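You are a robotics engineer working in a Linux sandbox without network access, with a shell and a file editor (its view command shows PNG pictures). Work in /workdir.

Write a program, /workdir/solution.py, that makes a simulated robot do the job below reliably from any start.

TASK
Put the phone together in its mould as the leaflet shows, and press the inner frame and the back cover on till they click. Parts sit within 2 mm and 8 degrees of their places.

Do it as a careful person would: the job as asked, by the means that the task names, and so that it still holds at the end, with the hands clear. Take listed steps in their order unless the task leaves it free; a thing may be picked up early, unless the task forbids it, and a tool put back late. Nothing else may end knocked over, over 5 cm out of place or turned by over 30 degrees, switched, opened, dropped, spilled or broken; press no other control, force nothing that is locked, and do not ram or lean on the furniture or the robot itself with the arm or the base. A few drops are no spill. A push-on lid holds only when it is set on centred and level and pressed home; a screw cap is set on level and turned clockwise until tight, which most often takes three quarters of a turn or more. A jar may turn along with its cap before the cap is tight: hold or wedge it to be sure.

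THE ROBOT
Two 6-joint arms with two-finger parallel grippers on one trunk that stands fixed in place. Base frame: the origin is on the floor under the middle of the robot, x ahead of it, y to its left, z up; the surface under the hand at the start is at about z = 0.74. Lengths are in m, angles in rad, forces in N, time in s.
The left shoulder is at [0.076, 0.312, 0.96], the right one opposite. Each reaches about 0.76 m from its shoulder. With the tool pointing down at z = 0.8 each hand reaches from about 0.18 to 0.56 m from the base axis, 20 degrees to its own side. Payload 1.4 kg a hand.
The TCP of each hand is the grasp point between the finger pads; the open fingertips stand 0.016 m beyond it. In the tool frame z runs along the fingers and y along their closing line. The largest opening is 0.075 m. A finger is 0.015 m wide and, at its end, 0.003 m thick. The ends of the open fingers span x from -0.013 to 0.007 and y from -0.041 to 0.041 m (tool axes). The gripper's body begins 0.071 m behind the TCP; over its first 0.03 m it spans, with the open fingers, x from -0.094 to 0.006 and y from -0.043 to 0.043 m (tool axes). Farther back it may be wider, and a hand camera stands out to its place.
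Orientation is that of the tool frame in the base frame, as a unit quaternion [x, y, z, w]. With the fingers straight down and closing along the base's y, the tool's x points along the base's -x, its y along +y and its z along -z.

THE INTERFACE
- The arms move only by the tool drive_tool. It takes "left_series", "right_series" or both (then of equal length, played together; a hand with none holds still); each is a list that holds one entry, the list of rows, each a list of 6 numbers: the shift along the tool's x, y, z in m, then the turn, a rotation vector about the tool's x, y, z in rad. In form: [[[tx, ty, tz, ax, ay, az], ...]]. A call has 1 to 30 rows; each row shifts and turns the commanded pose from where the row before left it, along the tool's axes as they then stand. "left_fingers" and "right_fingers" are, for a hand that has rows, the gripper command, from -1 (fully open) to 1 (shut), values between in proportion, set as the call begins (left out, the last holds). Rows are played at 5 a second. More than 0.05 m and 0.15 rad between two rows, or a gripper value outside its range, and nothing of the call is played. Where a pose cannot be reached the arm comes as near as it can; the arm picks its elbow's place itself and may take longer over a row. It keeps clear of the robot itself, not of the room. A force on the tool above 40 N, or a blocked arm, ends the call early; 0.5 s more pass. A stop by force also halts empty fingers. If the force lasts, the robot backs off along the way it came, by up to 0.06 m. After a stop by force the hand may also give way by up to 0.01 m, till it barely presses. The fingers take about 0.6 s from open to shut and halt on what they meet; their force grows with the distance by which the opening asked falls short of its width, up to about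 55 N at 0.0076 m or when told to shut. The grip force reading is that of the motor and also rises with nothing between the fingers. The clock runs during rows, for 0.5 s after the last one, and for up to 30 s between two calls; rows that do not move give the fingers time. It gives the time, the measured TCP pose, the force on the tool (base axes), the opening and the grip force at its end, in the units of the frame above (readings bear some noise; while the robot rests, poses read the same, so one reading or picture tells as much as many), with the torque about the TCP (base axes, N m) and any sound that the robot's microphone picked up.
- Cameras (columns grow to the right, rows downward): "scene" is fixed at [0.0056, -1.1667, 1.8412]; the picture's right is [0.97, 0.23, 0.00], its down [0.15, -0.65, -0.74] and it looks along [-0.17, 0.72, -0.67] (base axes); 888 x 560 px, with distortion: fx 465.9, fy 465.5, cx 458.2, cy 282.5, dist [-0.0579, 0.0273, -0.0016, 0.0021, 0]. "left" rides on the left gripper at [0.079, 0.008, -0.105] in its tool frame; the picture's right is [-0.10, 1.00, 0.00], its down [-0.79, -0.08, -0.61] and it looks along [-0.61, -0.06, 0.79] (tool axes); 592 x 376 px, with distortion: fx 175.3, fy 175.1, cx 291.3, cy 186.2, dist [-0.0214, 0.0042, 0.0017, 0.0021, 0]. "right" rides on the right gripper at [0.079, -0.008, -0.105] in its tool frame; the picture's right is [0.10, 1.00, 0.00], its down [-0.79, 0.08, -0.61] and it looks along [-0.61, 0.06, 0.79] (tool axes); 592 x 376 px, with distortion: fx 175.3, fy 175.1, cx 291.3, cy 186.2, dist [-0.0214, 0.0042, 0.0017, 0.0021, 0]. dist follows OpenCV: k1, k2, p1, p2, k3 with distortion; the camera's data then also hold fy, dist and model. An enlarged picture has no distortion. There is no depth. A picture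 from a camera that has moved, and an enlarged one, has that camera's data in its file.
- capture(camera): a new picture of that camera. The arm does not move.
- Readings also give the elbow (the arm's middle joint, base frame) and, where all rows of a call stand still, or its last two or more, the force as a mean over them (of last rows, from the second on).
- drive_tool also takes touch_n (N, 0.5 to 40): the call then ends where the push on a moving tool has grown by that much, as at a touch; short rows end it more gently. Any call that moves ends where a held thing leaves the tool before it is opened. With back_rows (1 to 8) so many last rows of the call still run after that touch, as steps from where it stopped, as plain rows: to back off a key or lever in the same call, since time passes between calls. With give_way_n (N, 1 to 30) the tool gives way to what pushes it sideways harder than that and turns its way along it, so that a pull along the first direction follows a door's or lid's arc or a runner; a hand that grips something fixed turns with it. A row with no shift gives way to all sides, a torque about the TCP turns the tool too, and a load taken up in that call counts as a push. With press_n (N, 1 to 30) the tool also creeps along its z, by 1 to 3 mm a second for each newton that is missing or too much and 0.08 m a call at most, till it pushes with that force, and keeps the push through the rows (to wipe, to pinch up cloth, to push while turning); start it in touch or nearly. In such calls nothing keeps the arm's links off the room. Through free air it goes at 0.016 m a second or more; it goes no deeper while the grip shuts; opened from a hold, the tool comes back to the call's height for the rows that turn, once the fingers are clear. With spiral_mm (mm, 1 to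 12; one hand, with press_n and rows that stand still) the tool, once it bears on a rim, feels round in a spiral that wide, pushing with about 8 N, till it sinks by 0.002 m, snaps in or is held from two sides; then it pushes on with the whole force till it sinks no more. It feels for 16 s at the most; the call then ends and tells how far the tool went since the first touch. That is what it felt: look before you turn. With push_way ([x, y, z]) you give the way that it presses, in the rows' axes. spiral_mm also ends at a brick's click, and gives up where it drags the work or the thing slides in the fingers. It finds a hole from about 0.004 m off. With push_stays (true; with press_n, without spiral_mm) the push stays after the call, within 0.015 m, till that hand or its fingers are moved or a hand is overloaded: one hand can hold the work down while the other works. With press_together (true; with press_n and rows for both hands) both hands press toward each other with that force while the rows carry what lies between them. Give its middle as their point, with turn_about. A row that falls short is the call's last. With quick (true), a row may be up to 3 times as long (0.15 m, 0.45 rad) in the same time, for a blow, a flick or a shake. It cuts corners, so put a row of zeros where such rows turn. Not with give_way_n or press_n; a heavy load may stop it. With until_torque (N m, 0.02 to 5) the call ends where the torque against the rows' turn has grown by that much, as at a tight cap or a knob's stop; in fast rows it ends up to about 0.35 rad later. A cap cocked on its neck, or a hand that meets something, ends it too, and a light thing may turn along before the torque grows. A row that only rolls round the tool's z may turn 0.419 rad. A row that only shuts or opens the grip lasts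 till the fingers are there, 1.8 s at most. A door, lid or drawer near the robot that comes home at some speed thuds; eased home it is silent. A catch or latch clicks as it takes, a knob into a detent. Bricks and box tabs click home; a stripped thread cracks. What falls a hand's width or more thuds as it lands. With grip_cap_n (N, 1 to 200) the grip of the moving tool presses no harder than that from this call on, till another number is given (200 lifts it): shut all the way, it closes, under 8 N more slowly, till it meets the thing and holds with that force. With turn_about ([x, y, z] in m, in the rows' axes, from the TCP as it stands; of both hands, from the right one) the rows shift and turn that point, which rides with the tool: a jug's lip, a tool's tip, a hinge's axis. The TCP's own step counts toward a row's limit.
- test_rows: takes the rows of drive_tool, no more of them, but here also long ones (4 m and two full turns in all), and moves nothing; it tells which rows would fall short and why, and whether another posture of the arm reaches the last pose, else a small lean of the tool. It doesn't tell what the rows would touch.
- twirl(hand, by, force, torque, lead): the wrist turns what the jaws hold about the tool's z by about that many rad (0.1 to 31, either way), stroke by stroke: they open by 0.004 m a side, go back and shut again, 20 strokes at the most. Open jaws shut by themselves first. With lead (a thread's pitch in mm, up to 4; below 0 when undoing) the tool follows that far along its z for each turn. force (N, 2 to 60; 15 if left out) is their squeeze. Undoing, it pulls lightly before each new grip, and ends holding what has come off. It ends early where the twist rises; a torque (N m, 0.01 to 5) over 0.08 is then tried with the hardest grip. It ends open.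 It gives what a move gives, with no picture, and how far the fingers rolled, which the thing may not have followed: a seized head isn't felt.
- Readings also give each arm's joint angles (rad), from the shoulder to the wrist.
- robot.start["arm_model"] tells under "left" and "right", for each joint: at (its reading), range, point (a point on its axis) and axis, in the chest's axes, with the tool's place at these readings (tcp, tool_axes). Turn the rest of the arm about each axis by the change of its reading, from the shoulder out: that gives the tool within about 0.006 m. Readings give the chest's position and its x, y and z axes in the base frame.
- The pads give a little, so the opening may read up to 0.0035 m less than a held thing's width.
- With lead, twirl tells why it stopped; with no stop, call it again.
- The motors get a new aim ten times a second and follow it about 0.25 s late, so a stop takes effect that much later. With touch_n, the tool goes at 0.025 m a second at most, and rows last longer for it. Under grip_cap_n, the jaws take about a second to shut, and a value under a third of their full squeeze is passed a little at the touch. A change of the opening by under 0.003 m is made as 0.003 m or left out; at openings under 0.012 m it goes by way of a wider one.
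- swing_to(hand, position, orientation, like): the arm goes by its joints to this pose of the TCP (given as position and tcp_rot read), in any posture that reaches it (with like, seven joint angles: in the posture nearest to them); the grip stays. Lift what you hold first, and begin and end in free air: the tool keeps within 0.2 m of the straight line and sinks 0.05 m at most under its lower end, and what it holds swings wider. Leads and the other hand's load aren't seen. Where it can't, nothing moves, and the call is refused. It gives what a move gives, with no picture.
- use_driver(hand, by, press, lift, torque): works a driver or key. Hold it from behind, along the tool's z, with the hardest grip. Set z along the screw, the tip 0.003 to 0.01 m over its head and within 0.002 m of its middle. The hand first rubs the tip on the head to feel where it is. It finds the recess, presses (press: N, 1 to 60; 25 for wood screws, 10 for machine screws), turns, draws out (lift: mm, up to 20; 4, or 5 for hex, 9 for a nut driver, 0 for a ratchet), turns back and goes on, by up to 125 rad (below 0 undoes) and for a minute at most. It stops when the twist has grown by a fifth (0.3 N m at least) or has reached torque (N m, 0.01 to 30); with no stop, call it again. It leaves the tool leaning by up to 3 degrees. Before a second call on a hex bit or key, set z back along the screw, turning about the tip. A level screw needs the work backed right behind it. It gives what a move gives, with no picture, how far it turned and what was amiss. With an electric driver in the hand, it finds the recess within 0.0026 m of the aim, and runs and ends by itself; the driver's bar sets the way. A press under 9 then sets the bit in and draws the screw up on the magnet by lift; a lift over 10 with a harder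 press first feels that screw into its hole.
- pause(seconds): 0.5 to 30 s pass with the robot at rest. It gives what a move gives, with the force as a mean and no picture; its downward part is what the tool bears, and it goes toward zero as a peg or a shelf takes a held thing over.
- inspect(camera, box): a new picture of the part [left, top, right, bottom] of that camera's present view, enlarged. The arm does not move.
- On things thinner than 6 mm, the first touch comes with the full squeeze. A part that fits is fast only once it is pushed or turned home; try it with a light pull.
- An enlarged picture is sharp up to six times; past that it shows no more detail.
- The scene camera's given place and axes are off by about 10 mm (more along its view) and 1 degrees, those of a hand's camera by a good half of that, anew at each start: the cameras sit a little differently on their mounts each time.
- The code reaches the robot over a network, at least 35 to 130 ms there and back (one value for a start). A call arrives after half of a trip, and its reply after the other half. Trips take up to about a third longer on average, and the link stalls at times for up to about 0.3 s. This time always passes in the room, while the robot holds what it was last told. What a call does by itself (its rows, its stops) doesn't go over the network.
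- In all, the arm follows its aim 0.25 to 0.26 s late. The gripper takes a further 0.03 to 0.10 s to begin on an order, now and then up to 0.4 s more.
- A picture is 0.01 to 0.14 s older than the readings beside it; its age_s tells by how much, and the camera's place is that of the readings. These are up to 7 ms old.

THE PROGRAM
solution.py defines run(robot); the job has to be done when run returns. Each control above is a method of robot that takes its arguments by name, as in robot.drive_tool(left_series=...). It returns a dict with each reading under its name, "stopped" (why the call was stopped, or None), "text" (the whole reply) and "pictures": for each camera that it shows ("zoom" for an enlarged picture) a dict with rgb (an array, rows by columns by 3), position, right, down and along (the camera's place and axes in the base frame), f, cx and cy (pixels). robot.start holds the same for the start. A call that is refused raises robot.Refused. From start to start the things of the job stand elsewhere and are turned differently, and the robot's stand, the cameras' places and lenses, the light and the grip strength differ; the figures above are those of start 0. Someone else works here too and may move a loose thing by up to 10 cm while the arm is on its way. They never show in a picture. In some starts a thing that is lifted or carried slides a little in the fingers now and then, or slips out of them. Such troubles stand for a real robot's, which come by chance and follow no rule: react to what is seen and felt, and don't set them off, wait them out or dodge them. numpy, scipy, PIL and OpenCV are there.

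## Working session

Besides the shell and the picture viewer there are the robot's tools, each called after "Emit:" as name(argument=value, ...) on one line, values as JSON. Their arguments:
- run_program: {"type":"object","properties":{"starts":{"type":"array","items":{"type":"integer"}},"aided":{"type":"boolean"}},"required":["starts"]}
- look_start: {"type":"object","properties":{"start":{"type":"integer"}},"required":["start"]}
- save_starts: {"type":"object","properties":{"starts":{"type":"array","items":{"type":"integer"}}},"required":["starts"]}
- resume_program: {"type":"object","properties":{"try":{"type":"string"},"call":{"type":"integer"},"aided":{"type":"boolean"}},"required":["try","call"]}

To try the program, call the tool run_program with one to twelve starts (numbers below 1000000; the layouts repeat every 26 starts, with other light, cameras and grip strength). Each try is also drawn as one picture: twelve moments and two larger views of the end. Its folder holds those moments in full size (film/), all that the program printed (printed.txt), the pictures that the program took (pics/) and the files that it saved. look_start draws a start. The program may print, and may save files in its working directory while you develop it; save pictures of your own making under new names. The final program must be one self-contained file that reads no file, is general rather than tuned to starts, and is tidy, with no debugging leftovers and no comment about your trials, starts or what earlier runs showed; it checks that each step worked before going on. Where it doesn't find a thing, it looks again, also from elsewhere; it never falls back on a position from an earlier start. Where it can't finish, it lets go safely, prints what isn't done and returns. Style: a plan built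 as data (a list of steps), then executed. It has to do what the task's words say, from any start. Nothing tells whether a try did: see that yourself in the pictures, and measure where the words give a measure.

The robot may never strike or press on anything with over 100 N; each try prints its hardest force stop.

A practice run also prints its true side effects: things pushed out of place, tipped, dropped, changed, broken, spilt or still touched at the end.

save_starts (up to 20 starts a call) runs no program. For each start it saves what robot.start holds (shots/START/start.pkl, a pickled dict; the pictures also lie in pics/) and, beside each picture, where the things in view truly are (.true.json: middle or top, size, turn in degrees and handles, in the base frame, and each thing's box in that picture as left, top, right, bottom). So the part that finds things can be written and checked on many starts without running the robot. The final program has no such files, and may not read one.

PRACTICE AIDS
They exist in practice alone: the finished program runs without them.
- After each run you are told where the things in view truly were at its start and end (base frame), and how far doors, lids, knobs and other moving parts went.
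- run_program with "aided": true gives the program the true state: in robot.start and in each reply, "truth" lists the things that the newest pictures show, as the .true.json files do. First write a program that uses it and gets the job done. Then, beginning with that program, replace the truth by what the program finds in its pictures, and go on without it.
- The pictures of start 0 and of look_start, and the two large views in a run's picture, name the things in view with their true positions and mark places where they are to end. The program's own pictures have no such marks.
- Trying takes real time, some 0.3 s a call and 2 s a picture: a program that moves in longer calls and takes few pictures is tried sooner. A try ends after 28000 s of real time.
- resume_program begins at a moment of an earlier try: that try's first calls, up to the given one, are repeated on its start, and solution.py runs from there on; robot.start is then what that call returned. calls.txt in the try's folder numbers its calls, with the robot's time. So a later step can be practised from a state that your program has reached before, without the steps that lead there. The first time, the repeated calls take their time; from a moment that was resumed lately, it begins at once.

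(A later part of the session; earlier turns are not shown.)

```bash
cd /workdir; ls; ls src src_v1 dev exp runs; wc -l src/*.py; cat src/00_head.py src/10_edges.py
```

```text
dev
exp
pics
runs
shots
solution.py
src
src_v1
start0
dev:
build.py
common.py
ex_a.py
exhead.py
exhead2.py
f0.py
f1.py
fingT.pkl
geo0.py
geo1.py
geo2.py
geo3.py
geo4.py
h1.py
h2.py
kin.py
l1.py
l2.py
m1.py
m2.py
m3.py
m4.py
m5.py
m6.py
mont.py
p0.py
p1.py
p2.py
p3.py
poses0.pkl
poses1.pkl
poses2.pkl
poses3.pkl
poses4.pkl
reach.py
refine.py
src_ctx2
t1.py
t10.py
t2.py
t3.py
t4.py
t5.py
t6.py
t7.py
t8.py
t9.py
v.py

exp:
e1.py

runs:
002_start1
004_start0
005_start0
006_start4
007_start4
008_start5
008_start8
009_start5
010_start5
011_start5
012_start5
012_start8
013_start8
014_start5
015_start5
015_start8
016_start8
017_start8
018_start8
019_start8

src:
00_head.py
10_edges.py
20_models.py
30_kin.py
40_arm.py
50_bench.py
60_job.py
90_dev.py

src_v1:
00_head.py
10_edges.py
20_models.py
30_kin.py
40_arm.py
50_bench.py
60_job.py
90_dev.py
   72 src/00_head.py
  338 src/10_edges.py
  186 src/20_models.py
  142 src/30_kin.py
  200 src/40_arm.py
  208 src/50_bench.py
  147 src/60_job.py
   90 src/90_dev.py
 1383 total
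"""Puts the phone together in its mould, in the order of the leaflet.

The arms' readings are too coarse for pockets with 0.3 mm of play, so every pose that matters is
measured by fitting edge models of the mould, the parts and the fingers to hand camera pictures.
Lengths are in mm and angles in rad. The work frame has its origin in the middle of the mould's
plate, x toward the camera end and z up.
"""
import functools
import itertools
from dataclasses import dataclass

import cv2
import numpy as np
from scipy.ndimage import gaussian_filter1d
from scipy.spatial import ConvexHull
from scipy.spatial.transform import Rotation

DEG = np.pi / 180


# ---------------------------------------------------------------- poses as 4 x 4 matrices

def pose(shift=(0, 0, 0), turn=(0, 0, 0)):
    T = np.eye(4)
    T[:3, :3] = cv2.Rodrigues(np.array(turn, float))[0]
    T[:3, 3] = shift
    return T


def flat(x, y, z, yaw=0.0):
    return pose((x, y, z), (0, 0, yaw))


def from_axes(axes, origin):
    u, _, vt = np.linalg.svd(np.array(axes, float).T)
    T = np.eye(4)
    T[:3, :3], T[:3, 3] = u @ vt, origin
    return T


def inv(T):
    S = np.eye(4)
    S[:3, :3] = T[:3, :3].T
    S[:3, 3] = -T[:3, :3].T @ T[:3, 3]
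    return S


def carry(T, points):
    return np.asarray(points, float) @ T[:3, :3].T + T[:3, 3]


def twist(T):
    """The shift and the rotation vector of a pose."""
    return np.r_[T[:3, 3], Rotation.from_matrix(T[:3, :3]).as_rotvec()]


def yaw_of(T):
    return np.arctan2(T[1, 0], T[0, 0])


def wrap(angle, period=2 * np.pi):
    return (angle + period / 2) % period - period / 2


def unit(v):
    return v / np.maximum(np.linalg.norm(v, axis=-1, keepdims=True), 1e-9)


def about(T, point, turn):
    """The pose T, turned by a rotation vector about a point."""
    return pose(point) @ pose(turn=turn) @ pose(-np.asarray(point, float)) @ T


# ---------------------------------------------------------------- edge models

# How the colour changes on leaving a shape, as weights of red, green and blue.
# ANY takes any change, and STROKE is the middle of a thin white line.
DARK, BRIGHT, WARM, COOL, RED, GREEN, ANY, STROKE = range(8)
CUES = np.array([[1, 1, 1], [-1, -1, -1], [-1.8, 0, 1.5], [1.8, 0, -1.5], [-1.5, 1.5, 1], [1, -2, 1.5], [0, 0, 0],
                 [3, 2, 0]], np.float32) / 3


@dataclass
class Edges:
    """Samples along outlines. Each has three corners of its cross-section, of which the
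    outermost as seen from the camera makes the edge."""
    corners: np.ndarray
    normals: np.ndarray
    tangents: np.ndarray
    cues: np.ndarray

    def __add__(self, other):
        return Edges(*(np.concatenate(pair) for pair in zip(vars(self).values(), vars(other).values())))

    def __getitem__(self, keep):
        return Edges(*(column[keep] for column in vars(self).values()))

    @property
    def radius(self):
        return np.linalg.norm(self.corners[:, 0, :2], axis=1).max()

    def thinned(self, count):
        return self[np.unique(np.linspace(0, len(self.cues) - 1, count).astype(int))]

    def moved(self, T):
        return Edges(carry(T, self.corners), self.normals @ T[:3, :3].T, self.tangents @ T[:3, :3].T, self.cues)

    def seen_from(self, eye):
        outward = np.einsum("nkc,nc->nk", unit(self.corners - eye), self.normals)
        return self.corners[np.arange(len(outward)), outward.argmax(1)]


def edges(points, normals, section, cue):
    """section: (outward offset, height) of the corners of the outline's cross-section."""
    section = np.array((list(section) * 3)[:3], float)
    normals = np.c_[normals, np.zeros(len(normals))]
    corners = np.c_[points, np.zeros(len(points))][:, None] + normals[:, None] * section[None, :, :1]
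    corners[..., 2] = section[:, 1]
    return Edges(corners, normals, np.cross(normals, (0, 0, 1)), np.full(len(points), cue))


def line(a, b, normal, section, cue, step=1.5):
    count = max(2, int(np.hypot(b[0] - a[0], b[1] - a[1]) / step) + 1)
    return edges(np.linspace(a, b, count), np.tile(normal, (count, 1)), section, cue)


def rect(x, y, w, h, section, cue, trim=0.8, step=1.5, sides="NSEW", hole=False):
    found = []
    for side in sides:
        n = np.array({"N": (0, 1), "S": (0, -1), "E": (1, 0), "W": (-1, 0)}[side], float)
        middle = np.array([x, y]) + n * (w / 2, h / 2)
        half = np.abs(n[::-1]) * (w / 2 - trim, h / 2 - trim)
        found.append(line(middle - half, middle + half, -n if hole else n, section, cue, step))
    return join(found)


def patch(x0, x1, y0, y1, section, cue, trim=0.8, step=1.2, sides="NSEW"):
    return rect((x0 + x1) / 2, (y0 + y1) / 2, x1 - x0, y1 - y0, section, cue, trim, step, sides)


def disc(x, y, diameter, section, cue, count=20):
    a = np.arange(count) * 2 * np.pi / count
    normals = np.c_[np.cos(a), np.sin(a)]
    return edges((x, y) + normals * diameter / 2, normals, section, cue)


def ridge(a, b, normal, count):
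    """A dark edge in space from a to b, without its very ends."""
    points = np.linspace(a, b, count + 2)[1:-1]
    tangent = unit(np.subtract(b, a))
    normal = unit(normal - tangent * (tangent @ normal))
    return Edges(np.stack([points] * 3, 1), np.tile(normal, (count, 1)), np.tile(tangent, (count, 1)),
                 np.full(count, DARK))


def join(items):
    items = list(items)
    return sum(items[1:], items[0])


def area(x0, x1, y0, y1, z, count=4):
    return np.array([(x, y, z) for x in np.linspace(x0, x1, count) for y in np.linspace(y0, y1, count)])


def ring(w, h, z, count=5):
    points = area(-w / 2, w / 2, -h / 2, h / 2, z, count)
    return points[np.isclose(np.abs(points[:, :2]), (w / 2, h / 2)).any(1)]


def block(x, y, w, h, z0, z1):
    """A box as half-spaces: rows (n, d) with n . p + d <= 0 inside."""
    return np.array([[1, 0, 0, -x - w / 2], [-1, 0, 0, x - w / 2], [0, 1, 0, -y - h / 2],
                     [0, -1, 0, y - h / 2], [0, 0, 1, -z1], [0, 0, -1, z0]], float)


def hull(points):
    return np.unique(ConvexHull(points).equations.round(6), axis=0)


def placed(solids, T):
    back = inv(T)
    return [solid @ back for solid in solids]


def gap(points, solids):
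    """About how far the nearest of the points lies outside the solids."""
    return min(((points @ solid[:, :3].T + solid[:, 3]).max(1).min() for solid in solids), default=np.inf)


def hidden(points, eye, solids, margin=0.3):
    """Which points have one of the convex solids between them and the eye."""
    rays = eye - points
    blocked = np.zeros(len(points), bool)
    for solid in solids:
        height = points @ solid[:, :3].T + solid[:, 3] - margin
        rate = rays @ solid[:, :3].T
        t = -height / np.where(np.abs(rate) < 1e-9, 1e-9, rate)
        enter = np.where(rate < 0, t, 0).max(1).clip(0)
        leave = np.where(rate >= 0, t, 1).min(1)
        blocked |= enter < leave
    return blocked


# ---------------------------------------------------------------- fitting models to pictures

def likeness(rgb, colour):
    """From 0 to 1, how well pixels go with a colour, allowing for shade and colour cast."""
    total, due = rgb.sum(-1) + 40, sum(colour) + 40
    tint = ((rgb + 13) / total[..., None] - (np.array(colour) + 13) / due) / 0.13
    return np.exp(-0.5 * ((tint ** 2).sum(-1) + (np.log(total / due) / 0.7) ** 2)).astype(np.float32)


class Picture:
    """A picture without distortion; points are given in the camera's frame."""

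    def __init__(self, data):
        self.f, self.centre = data["f"], np.array([data["cx"], data["cy"]])
        self.rgb = np.asarray(data["rgb"], np.float32)
        self.size = np.array(self.rgb.shape[1::-1])

    def project(self, points):
        return self.centre + self.f * points[..., :2] / np.maximum(points[..., 2:], 1e-3)

    def shows(self, points, border=0.0):
        uv = self.project(points)
        return (points[..., 2] > 20) & (uv >= border).all(-1) & (uv <= self.size - 1 - border).all(-1)

    def sample(self, uv, blur=0.0):
        rgb = cv2.GaussianBlur(self.rgb, (0, 0), blur) if blur else self.rgb
        flat_uv = uv.reshape(len(uv), -1, 2).astype(np.float32)
        colours = cv2.remap(rgb, flat_uv, None, cv2.INTER_LINEAR, borderMode=cv2.BORDER_REPLICATE)
        return colours.reshape(uv.shape[:-1] + (3,))


class Probe:
    """The colour steps across a model's edges in one picture, within reach (mm) of where they are due."""
    STEP = 0.5

    def __init__(self, picture, points, model, T, reach):
        seen = carry(T, points)
        uv = picture.project(seen)
        along = unit(picture.project(carry(T, points + 0.1 * model.tangents)) - uv)
        across = along[:, ::-1] * (1, -1)
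        outward = picture.project(carry(T, points + 0.1 * model.normals)) - uv
        across *= np.sign((outward * across).sum(1, keepdims=True))
        self.scale = picture.f / seen[:, 2]
        towards = (np.c_[across, -(across * seen[:, :2]).sum(1) / seen[:, 2]] * self.scale[:, None]) @ T[:3, :3]
        # How far (px) each sample moves across its edge with a shift or turn of the model in its own frame.
        self.slopes = np.c_[towards, np.cross(points, towards)]
        self.reach = np.maximum(reach * self.scale, 1.5)
        count = int(np.ceil((min(self.reach.max(), 120) + 3) / self.STEP))
        self.offsets = np.arange(-count, count + 1) * self.STEP
        spots = uv[:, None] + self.offsets[:, None] * across[:, None]
        colours = sum(picture.sample(spots + k * along[:, None]) for k in (-2, -1, 0, 1, 2)) / 5
        change = gaussian_filter1d(colours, 1.3, axis=1, order=1, mode="nearest") / self.STEP
        self.rise = np.where(model.cues[:, None] == ANY, np.sqrt((change ** 2).mean(2)),
                             np.einsum("nkc,nc->nk", change, CUES[model.cues]))
        strokes = model.cues == STROKE
        self.rise[strokes] = -gaussian_filter1d(self.rise[strokes], 1.3, axis=1, order=1, mode="nearest") / self.STEP
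        self.contrast = self.rise / (gaussian_filter1d(colours.mean(2), 4, axis=1, mode="nearest") + 15)
        self.contrast[((spots < 1) | (spots > picture.size - 2)).any(2)] = 0

    def matches(self):
        """For each sample the offset (px) of the best step, and whether there is a clear one."""
        rows = np.arange(len(self.scale))
        peak = np.zeros_like(self.rise, bool)
        peak[:, 1:-1] = (self.rise[:, 1:-1] > self.rise[:, :-2]) & (self.rise[:, 1:-1] >= self.rise[:, 2:])
        away = np.abs(self.offsets) / self.reach[:, None]
        worth = np.where(peak & (away <= 1), np.minimum(self.contrast, 0.25) * (1 - 0.5 * away), 0)
        best = worth.argmax(1).clip(1, len(self.offsets) - 2)
        before, at, after = (self.rise[rows, best + k] for k in (-1, 0, 1))
        fine = np.clip((before - after) / np.minimum(2 * (before - 2 * at + after), -1e-6), -0.5, 0.5)
        return self.offsets[best] + fine * self.STEP, (worth[rows, best] > 0.02) & (at > 1.5)

    def support(self, moves, blur):
        """For each small move of the model (rows of twists), how well its samples then lie on steps."""
        width = max(1, int(round(blur * np.median(self.scale) / self.STEP))) * 2 + 1
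        worth = cv2.dilate(np.minimum(self.contrast / 0.08, 1).clip(0).astype(np.float32), np.ones((1, width), np.uint8))
        worth -= worth.mean(1, keepdims=True)
        columns = np.rint((moves @ self.slopes.T - self.offsets[0]) / self.STEP).astype(int)
        return worth[np.arange(len(self.scale)), columns.clip(0, len(self.offsets) - 1)].sum(1)


@dataclass
class Fit:
    """A pose, the share and the count of edge samples that bear it out, and its covariance."""
    T: np.ndarray
    share: float = 0.0
    count: int = 0
    doubt: np.ndarray = None


def covariance(doubt):
    return np.diag(np.square(doubt)) if np.ndim(doubt) == 1 else doubt


@dataclass
class Sight:
    """Pictures from one place. T takes the frame in which models are posed to the camera's frame;
    solids, in the camera's frame, may hide them."""
    pictures: list
    T: np.ndarray
    solids: list

    def probes(self, model, T, reach):
        T = self.T @ T
        points = model.seen_from(inv(T)[:3, 3])
        free = ~hidden(carry(T, points), np.zeros(3), self.solids)
        made = []
        for picture in sorted(self.pictures, key=lambda p: -p.f):
            inside = free & picture.shows(carry(T, points), 4)
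            if inside.any():
                made.append(Probe(picture, points[inside], model[inside], T, reach))
                free &= ~inside
        return made

    def search(self, model, T, reach, turn=0.0, cell=0.5):
        """Shifts the model in its own plane, and turns it, to where most of its edges are met."""
        steps = np.arange(-reach, reach + cell / 2, cell)
        turns = np.linspace(-turn, turn, 2 * int(turn * model.radius / cell / 2) + 1) * (turn * model.radius > 2 * cell)
        moves = np.array([(x, y, 0, 0, 0, a) for x in steps for y in steps for a in turns])
        found = self.probes(model.thinned(200), T, 1.5 * reach + turn * model.radius)
        if not found:
            return T
        best = moves[sum(p.support(moves, 0.7 * cell) for p in found).argmax()]
        return T @ pose(best[:3], best[3:])

    def fit(self, model, T, doubt, reaches=(1.2, 0.7, 0.4), prior=None, grain=0.1):
        """Refines the pose T of a model. doubt: how far it may lie from the prior pose (T if none is given),
        along and about the model's axes. grain (mm): how little a single sample is to be trusted."""
        prior, doubt = T if prior is None else prior, covariance(doubt)
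        stiffness = np.linalg.inv(doubt)
        for reach in reaches:
            found = self.probes(model, T, reach)
            if not found:
                return Fit(prior, doubt=doubt)
            offsets, clear = (np.concatenate(x) for x in zip(*(p.matches() for p in found)))
            slopes = np.concatenate([p.slopes for p in found])
            scale = np.concatenate([p.scale for p in found])
            noise = np.hypot(0.3, grain * scale)
            strayed, move = twist(inv(prior) @ T), np.zeros(6)
            for width in (reach, reach / 2, reach / 3, reach / 4, reach / 4):
                miss = (offsets - slopes @ move) / np.maximum(width * scale, 0.5)
                weights = clear / (1 + miss ** 2) ** 2 / noise ** 2 / 4
                normal = slopes.T @ (slopes * weights[:, None]) + stiffness
                move = np.linalg.solve(normal, slopes.T @ (weights * offsets) - stiffness @ strayed)
            T = T @ pose(move[:3], move[3:])
        met = clear & (np.abs(offsets - slopes @ move) < np.maximum(0.2 * scale, 0.7))
        return Fit(T, met.mean(), int(met.sum()), np.linalg.inv(normal))

    def top_view(self, middle, half, z, scale):
        """A square of the plane at height z as seen from above, and where in it something is seen."""
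        steps = np.arange(-half, half + 1) / scale
        x, y = np.meshgrid(middle[0] + steps, middle[1] + steps)
        points = carry(self.T, np.dstack([x, y, np.full_like(x, z)]))
        view, seen = np.zeros(x.shape + (3,), np.float32), np.zeros(x.shape, bool)
        for picture in sorted(self.pictures, key=lambda p: p.f):
            inside = picture.shows(points, 1)
            if inside.any():
                blur = max(0.4 * picture.f / np.median(points[inside, 2]) / scale, 0.3)
                view[inside] = picture.sample(picture.project(points), blur)[inside]
                seen |= inside
        coarse = points[::4, ::4]
        blocked = hidden(coarse.reshape(-1, 3), np.zeros(3), self.solids, 1.5).reshape(coarse.shape[:2])
        seen &= ~np.kron(blocked, np.ones((4, 4), bool))[:len(x), :len(x)]
        return view, cv2.erode(seen.astype(np.uint8), np.ones((5, 5), np.uint8))

    def locate(self, model, paint, middle, reach, z, yaws, scale):
        """The few level poses at height z, within reach of middle, in which a model's edges and its paint (pairs of
        a colour and points) are best met, the best first. scale (px/mm) sets how nearly they have to be met."""
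        model, eye = model.thinned(70), inv(self.T)[:3, 3]
        level = z + model.corners[..., 2].mean()
        inner, margin = int(reach * scale), int((model.radius + 8) * scale) + 1
        view, seen = self.top_view(middle, inner + margin, level, scale)
        size = 2 * inner + 1
        light = cv2.GaussianBlur(view.mean(2), (0, 0), 2.5) + 15
        slope = [cv2.Sobel(view, -1, *d) * (seen / light / 8)[..., None] for d in ((1, 0), (0, 1))]
        painted = [likeness(view, colour) * seen / len(points) / len(paint) for colour, points in paint]

        @functools.lru_cache(None)
        def steps(cue, way):
            c, s = np.cos(way * np.pi / 12), np.sin(way * np.pi / 12)
            across, along = c * slope[0] + s * slope[1], c * slope[1] - s * slope[0]
            if cue == ANY:
                step = np.sqrt((across ** 2).mean(2)) - np.sqrt((along ** 2).mean(2))
            else:
                step = across @ CUES[cue] - np.abs(along @ CUES[cue])
            met = cv2.dilate((step / (step.clip(0) + 0.04)).clip(0).astype(np.float32), np.ones((2, 2), np.uint8))
            return (met - 0.5 * cv2.blur(met, (13, 13))) / len(model.cues)

        def window(layer, point):
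            ray = point - eye
            spot = (eye + ray * (level - eye[2]) / ray[2])[:2] - middle
            u, v = np.rint(spot * scale + margin + 0.25).astype(int).clip(0, 2 * margin)
            return layer[v:v + size, u:u + size]

        scores = []
        for yaw in yaws:
            T = flat(*middle, z, yaw)
            posed = model.moved(T)
            ways = np.rint(np.arctan2(posed.normals[:, 1], posed.normals[:, 0]) * 12 / np.pi).astype(int) % 24
            scores.append(sum(window(steps(*kind), p) for p, *kind in zip(posed.seen_from(eye), posed.cues, ways))
                          + sum(window(layer, p) for layer, (_, ps) in zip(painted, paint) for p in carry(T, ps)))
        best, turns, found = np.max(scores, 0).astype(np.float32) / 2, np.argmax(scores, 0), []
        for _ in range(3):
            _, top, _, (u, v) = cv2.minMaxLoc(best)
            found.append(Fit(flat(*(middle + (np.array([u, v]) - inner) / scale), z, yaws[turns[v, u]]), top))
            cv2.circle(best, (u, v), int(model.radius * scale / 2) + 2, 0, -1)
        return found
```

```bash
cd /workdir; cat src/20_models.py src/30_kin.py
```

```text
# ---------------------------------------------------------------- the phone

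TABLE, MAT, PEDESTAL, FLOOR, RIB_TOP, RIM_TOP, GUIDE_TOP = -13.0, -10.0, -3.0, 2.0, 3.8, 4.5, 10.0
PLAY = 0.3
BLUE, METAL, BLACK = (15, 75, 170), (150, 158, 172), (36, 38, 44)
CORNERS = list(itertools.product((-1, 1), repeat=2))


@dataclass(eq=False)
class Part:
    """A part's frame has its origin in the middle of its underside."""
    name: str
    size: tuple
    place: tuple
    marks: Edges        # edges on its top, which show against any ground
    outline: Edges
    paint: list
    symmetry: int = 1   # how many of its turns look alike; 0 for all
    ribs: str = ""      # the sides on which its pocket's rib stands free
    low: float = 1.8    # the height at which the fingertips take it
    core: tuple = None  # middle and size of what they take it by, if not by its outline

    @property
    def edges(self):
        return self.marks + self.outline

    @property
    def seat(self):
        return flat(*self.place)

    @property
    def solid(self):
        return block(0, 0, *self.size[:2], 0, self.size[2])


def logic_board():
    shields = [patch(-2.9, 13, *span, [(0, 3.5)], ANY) for span in ((4.6, 16.4), (-17.4, 1.4))]
    plugs = [patch(-13.5, -11.75, *span, [(0, 2.55)], WARM, 0.5, sides="NSE") for span in ((7.5, 14.65), (-4.55, 2.65))]
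    return Part("logic board", (30, 39, 3.5), (45, -11, FLOOR), join(shields + plugs),
                rect(0, 0, 30, 39, [(0, 0.5), (0, 1.3)], GREEN, 2),
                [((45, 95, 65), area(-13, -5, -18, 18, 1)), (METAL, area(-1, 11, -15, 14, 3))],
                ribs="NE", low=1.9, core=(5, -0.5, 16, 35))


def charging_board():
    marks = (patch(-11.9, -0.75, 5.05, 10.95, [(0, 1.4), (0, 3.9)], DARK, step=0.7, sides="NSE")
             + patch(-12, -5.2, -11.9, -4.35, [(0, 1.4), (0, 3.9)], ANY, 1.5, 0.7, "NSE"))
    return Part("charging board", (24, 28, 4), (-59, 16.5, FLOOR), marks,
                rect(0, 0, 24, 28, [(0, 0.5), (0, 1.2)], WARM, 2, 1),
                [((190, 140, 50), area(1, 10, -12, 12, 1)), (BLACK, area(-10, -2, 6.5, 9.5, 4, 2))],
                ribs="S", core=(-6.5, -0.6, 11, 23))


def camera(name, width, height, can, lens, x, y, ribs):
    return Part(name, (width, width, height), (x, y, FLOOR), disc(0, 0, lens, [(0, can + 0.2), (0, height)], DARK, 32),
                rect(0, 0, width - 0.2, width - 0.2, [(0, can)], ANY, step=width / 14),
                [(BLACK, ring(0.58 * lens, 0.58 * lens, height, 3)), (METAL, ring(0.78 * width, 0.78 * width, can, 2))],
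                4, ribs)


def sounder(name, size, plate, x, y):
    return Part(name, (*size, 4), (x, y, FLOOR), rect(0, 0, *plate, [(0, 4)], BRIGHT, 1.3, sum(plate) / 35),
                rect(0, 0, *size, [(0, 0.4), (0, 3.6)], DARK, 1.2, sum(size) / 30),
                [(BLACK, ring(*np.add(size, plate) / 2, 4)), (METAL, ring(*np.multiply(plate, 0.6), 4, 3))], 2, "N")


def motor():
    return Part("motor", (10, 10, 4), (-59, -4.7, FLOOR), disc(0, 0, 7.6, [(0, 4)], RED, 32),
                disc(0, 0, 10.05, [(0, 3.55)], ANY, 32), [((145, 35, 35), area(-2, 2, -2, 2, 4))], 0, "EW")


def battery():
    marks = patch(-5.37, 25, -22.5, -13.44, [(0, 3.95)], BRIGHT) + rect(33, 9, 4, 36, [(0, 4)], WARM, 0, 1, "W")
    outline = (rect(-2, 0, 66, 55.6, [(0, 0.3), (0, 3.7)], DARK, 2, 2, "NSW")
               + rect(33, 0, 4, 56, [(0, 0), (0, 4)], WARM, 2, 2, "E"))
    return Part("battery", (70, 56, 4), (-8, 0, FLOOR), marks, outline,
                [(BLACK, area(-31, 27, -9, 24, 4)), ((190, 165, 50), area(33, 33, 0, 25, 4))])


def inner_frame():
    contacts = [rect(x, y, 3.25, 2.3, [(0, 4)], WARM, 0.5, 1) for x in (-68, -50, 67.5) for y in (-5.8, -25.8)]
    outline = (rect(0, 0, 150, 68, [(0, 0.5), (0, 3.3)], DARK, 9, 3)
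               + rect(-8.27, 0, 71.8, 64.9, [(0, 3), (0, 3.8)], DARK, 7, 3, "EW", True))
    return Part("inner frame", (150, 68, 4), (0, 0, RIM_TOP),
                join(contacts) + patch(34.6, 58.7, -24.8, 1.2, [(0, 4)], BRIGHT), outline,
                [((42, 48, 90), np.r_[area(-71, -48, 0, 28, 4), area(31, 70, 5, 9, 4)]),
                 ((105, 112, 150), area(38, 55, -21, -2, 4))], low=0.5)


def back_cover():
    marks = (patch(34.67, 72.4, 9.68, 30.4, [(0, 1.5), (0, 3.4)], ANY, 4.5)
             + disc(45, 21, 9, [(0, 3.6)], BRIGHT) + disc(63.5, 21, 12.15, [(0, 3.6)], BRIGHT))
    return Part("back cover", (150, 68, 1.5), (0, 0, RIM_TOP + 4), marks,
                rect(0, 0, 150, 68, [(0, 0), (0, 1.5)], WARM, 9, 2.5),
                [((200, 105, 60), area(-68, 68, -28, 4, 1.5, 5)), (BLACK, area(53, 55, 12, 29, 3.4, 3))], low=-1.2)


INNER_PARTS = [
    logic_board(), charging_board(),
    camera("large camera", 15, 5.4, 3.85, 11.95, 63.5, 21, "SW"),
    camera("small camera", 11, 5.05, 3.6, 8.3, 45, 21, "NSEW"),
    sounder("earpiece", (8.5, 15), (5.35, 10.55), 67.5, -21),
    camera("selfie camera", 8, 4.1, 2.9, 5.45, 67.5, -3.5, "NS"),
    motor(), sounder("loudspeaker", (24, 19), (15.05, 13.5), -59, -21.5), battery(),
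]
FRAME, COVER = inner_frame(), back_cover()
GUIDES = [solid for a, b in CORNERS for solid in (block(69 * a, 37.3 * b, 24.6, 6, 0, GUIDE_TOP),
                                                  block(78.3 * a, 28.8 * b, 6, 23, 0, GUIDE_TOP))]


def guide_edges():
    wall, found = [(0, 0), (0, GUIDE_TOP)], []
    for a, b in CORNERS:
        found += [line((58 * a, 40.3 * b), (79 * a, 40.3 * b), (0, b), wall, DARK, 2),
                  line((81.3 * a, 18.5 * b), (81.3 * a, 38 * b), (a, 0), wall, DARK, 2),
                  line((56.7 * a, 37.3 * b), (56.7 * a, 39.5 * b), (-a, 0), wall, DARK, 1),
                  line((78.3 * a, 17.4 * b), (80.5 * a, 17.4 * b), (0, -b), wall, DARK, 1)]
    return join(found)


def chassis_edges():
    found = [rect(-8, 16 * side, 60, 9, [(0, FLOOR + 0.05)], BRIGHT, step=2) for side in (-1, 1)]
    found.append(rect(0, 0, 150, 68, [(0, 0), (0, RIM_TOP - 0.8), (-0.7, RIM_TOP - 0.1)], DARK, trim=20, step=2.5))
    for part in INNER_PARTS:
        box = (*part.place[:2], part.size[0] + 2 * PLAY, part.size[1] + 2 * PLAY)
        step = 1.2 + part.size[0] / 40
        found.append(rect(*box, [(0, FLOOR), (0, FLOOR + 1.3), (-0.6, RIB_TOP)], DARK, 1.2, step, hole=True))
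        if part.ribs:
            found.append(rect(*box, [(1, FLOOR), (1, RIB_TOP)], DARK, 0.5, step, part.ribs))
    return join(found)


PLATE = rect(0, 0, 184, 102, [(-0.87, -0.2), (-0.1, -0.97)], WARM, trim=8, step=2.5)
MOULD, CHASSIS = PLATE + guide_edges(), chassis_edges()
PLATE_PAINT = [(METAL, ring(172, 92, 0)), (BLUE, ring(205, 122, MAT))]
MAT_EDGE = rect(0, 0, 479.8, 269.7, [(0, -11.5), (0, -10.75)], COOL, trim=10, step=3)
RULER = edges(np.c_[np.linspace(-220, 220, 89), np.full(89, -126)], np.tile((1, 0), (89, 1)), [(0, MAT - 0.1)], STROKE)
MAT_PAINT = [(BLUE, ring(440, 230, MAT, 7)), (BLUE, ring(360, 160, MAT))]


# ---------------------------------------------------------------- the hand, in the tool's frame

TIP, FRONT, WIDEST = 16.0, 5.05, 75.0
DOWN = pose(turn=(0, np.pi, 0))
# Cross-sections of a finger: z, the x of its back, its thickness.
FINGER = np.array([(TIP, -6.52, 2.69), (-11.7, -29.7, 7.53), (-30, -45, 14.95), (-71, -80, 32)])


def finger_corners(opening, side, section):
    z, back, thickness = FINGER[section]
    pad = opening / 2 + 0.13
    return np.array([(x, side * y, z) for x in (FRONT, back) for y in (pad, pad + thickness)])


def finger_edges(opening):
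    found = []
    for side in (-1, 1):
        tip, knee, root = (finger_corners(opening, side, k) for k in range(3))
        outward = np.array([0.0, side, 0])
        found += [ridge(tip[1], knee[1], outward, 20), ridge(knee[1], root[1], outward, 20),
                  ridge(tip[0], tip[1], np.array([0.5, 0, 1]), 6),
                  ridge(tip[0], tip[2], -outward, 10), ridge(tip[2], knee[2], -outward, 20)]
    return join(found)


def finger_points(closed, opened):
    """Points of the space that the fingers' ends sweep between two openings."""
    points = []
    for z in TIP - np.array([0, 1.5, 3, 5, 8, 12, 20]):
        back, thickness = (np.interp(-z, -FINGER[:, 0], FINGER[:, k]) for k in (1, 2))
        points.append(area(back, FRONT, closed / 2, opened / 2 + thickness, z, 5))
    return np.concatenate(points + [p * (1, -1, 1) for p in points])


def hand_solids(opening):
    fingers = [hull(np.r_[finger_corners(opening, side, k), finger_corners(opening, side, k + 1)])
               for side in (-1, 1) for k in range(3)]
    return fingers + [block(-44, 0, 100, 90, -200, -71)]


def camera_mount(side):
    s = 1 if side == "right" else -1
    return from_axes([[0.0967 * s, 0.9953, 0], [-0.7871, 0.0768 * s, -0.6121], [-0.6092, 0.0588 * s, 0.7908]],
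                     (79, -7.4 * s, -104.75))


# ---------------------------------------------------------------- kinematics

class Chain:
    """The six joints of an arm, as its readings describe them."""
    JOINTS = [0, 1, 3, 4, 5, 6]

    def __init__(self, start, side):
        model = start["arm_model"][side]
        chest = pose(1000 * np.array(start["chest position"]))
        self.zero = np.array(model["at"])[self.JOINTS]
        self.low, self.high = np.array(model["range"])[self.JOINTS].T
        self.points = carry(chest, 1000 * np.array(model["point"])[self.JOINTS])
        self.axes = unit(np.array(model["axis"])[self.JOINTS])
        self.tool = chest @ from_axes(model["tool_axes"], 1000 * np.array(model["tcp"]))

    def links(self, q):
        T, frames = np.eye(4), []
        for point, axis, angle in zip(self.points, self.axes, q - self.zero):
            step = pose(turn=axis * angle)
            step[:3, 3] = point - step[:3, :3] @ point
            T = T @ step
            frames.append(T)
        return np.array(frames)

    def forward(self, q):
        return self.links(q)[-1] @ self.tool

    def with_slopes(self, q):
        """The tool's pose, and its shift and turn (base axes) for each joint."""
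        frames = self.links(q)
        T = frames[-1] @ self.tool
        axes = np.einsum("nij,nj->ni", frames[:, :3, :3], self.axes)
        points = np.einsum("nij,nj->ni", frames[:, :3, :3], self.points) + frames[:, :3, 3]
        return T, np.r_[np.cross(axes, T[:3, 3] - points).T, axes.T]

    def guess(self, T):
        """A posture with the elbow up from which to solve for T."""
        out = T[:2, 3] - self.points[0, :2]
        bearing, way = np.arctan2(out[1], out[0]), np.sign(self.axes[0, 2])
        return np.array([bearing * way, 0.9, 1.2, 1.0, np.pi / 2, wrap(bearing - yaw_of(T) - np.pi) * way])

    def solve(self, goal, q=None):
        """Joint angles for a tool pose, or None if it is out of reach."""
        q = self.guess(goal) if q is None else np.array(q, float)
        weights = np.array([1, 1, 1, 200, 200, 200])
        for _ in range(25):
            T, slopes = self.with_slopes(q)
            turn = cv2.Rodrigues(goal[:3, :3] @ T[:3, :3].T)[0].ravel()
            miss = np.r_[goal[:3, 3] - T[:3, 3], turn] * weights
            if np.abs(miss).max() < 0.005:
                return q
            slopes = slopes * weights[:, None]
            step = np.linalg.solve(slopes.T @ slopes + np.eye(6), slopes.T @ miss)
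            q = q + step / max(1, np.abs(step).max() / 0.4)
        return None

    def room(self, q):
        """How far (rad) a posture is from the joints' ends and from a stretched elbow."""
        return -1.0 if q is None else min((q - self.low).min(), (self.high - q).min(), q[2] - 0.3)


class Errors:
    """The way in which an arm's true pose in the work frame differs from its readings:
    the joints' offsets, their sag under the arm's weight, their play, and the work frame's place."""
    OFFSET, SAG, SLOP, WORK = slice(0, 6), slice(6, 12), slice(12, 18), slice(18, 22)
    DOUBT = np.r_[[1.2 * DEG] * 5, 4 * DEG, [0.8 * DEG] * 6, np.array([5, 1, 1, 5, 3, 5]) * DEG / 100, 20, 20, 3, 5 * DEG]

    def __init__(self, chain, work):
        self.chain, self.work, self.last = chain, work, None
        self.x = np.zeros(22)
        self.x[self.SLOP] = np.array([0.15, 0, 0, 0.05, 0.09, 0.05]) * DEG

    def frame(self, x=None):
        return self.work @ flat(*(self.x if x is None else x)[self.WORK])

    def offsets(self, q, x):
        return x[self.OFFSET] + x[self.SAG] * self.chain.with_slopes(q)[1][2] / 400

    def slop(self, lag, x=None):
        return (self.x if x is None else x)[self.SLOP] * np.tanh(lag / (0.2 * DEG))

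    def tool(self, q, lag=0.0, x=None):
        x = self.x if x is None else x
        return inv(self.frame(x)) @ self.chain.forward(q + self.offsets(q, x) + self.slop(lag, x))

    def posture(self, T, near=None):
        """The joint readings at which the tool truly has the pose T, or None."""
        true = self.chain.solve(self.frame() @ T, None if near is None else near + self.offsets(near, self.x))
        if true is None:
            return None
        return true - self.offsets(true - self.offsets(true, self.x), self.x)

    def drift(self, q):
        """How far the errors may have changed on the way since the last sighting."""
        way = np.zeros(6) if self.last is None else np.abs(q - self.last)
        self.last = q
        return np.r_[0.04 * DEG + 0.2 * DEG * np.sqrt(way + 0.2 * way.max()), np.zeros(16)]


class Belief:
    """One Kalman filter for the errors of the arms and the poses of the things on the bench."""

    def __init__(self):
        self.P, self.slots, self.poses = np.zeros((0, 0)), {}, {}

    def reset(self, member, doubt):
        if member not in self.slots:
            self.slots[member] = slice(len(self.P), len(self.P) + len(doubt))
            self.P = np.pad(self.P, (0, len(doubt)))
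        self.P[self.slots[member]] = self.P[:, self.slots[member]] = 0
        self.blur(member, doubt)

    def blur(self, member, doubt):
        self.P[self.slots[member], self.slots[member]] += covariance(doubt)

    def put(self, thing, T, doubt):
        self.poses[thing] = T
        self.reset(thing, doubt)

    def expect(self, arm, thing):
        """The covariance of a thing's pose as seen from an arm's tool."""
        def seen(x):
            return inv(arm.errors.tool(arm.q, arm.q - arm.aim, x)) @ self.poses[thing]
        back, self.H = inv(seen(arm.errors.x)), np.zeros((6, len(self.P)))
        self.H[:, self.slots[arm]] = np.array([twist(back @ seen(arm.errors.x + e)) for e in 1e-5 * np.eye(22)]).T / 1e-5
        self.H[:, self.slots[thing]] = np.eye(6)
        return self.H @ self.P @ self.H.T

    def learn(self, arm, thing, seen, doubt):
        """Takes in the thing's pose as seen from the tool, and the doubt to which the expected one has shrunk."""
        before = self.H @ self.P @ self.H.T
        gain = self.P @ self.H.T @ np.linalg.inv(before)
        for _ in range(3):
            change = gain @ twist(inv(self.poses[thing]) @ arm.tool @ seen)
            for member, slot in self.slots.items():
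                if member in self.poses:
                    self.poses[member] = self.poses[member] @ pose(*change[slot].reshape(2, 3))
                else:
                    member.errors.x = member.errors.x + change[slot]
        self.P = self.P - gain @ (before - doubt) @ gain.T
        self.P = (self.P + self.P.T) / 2
```

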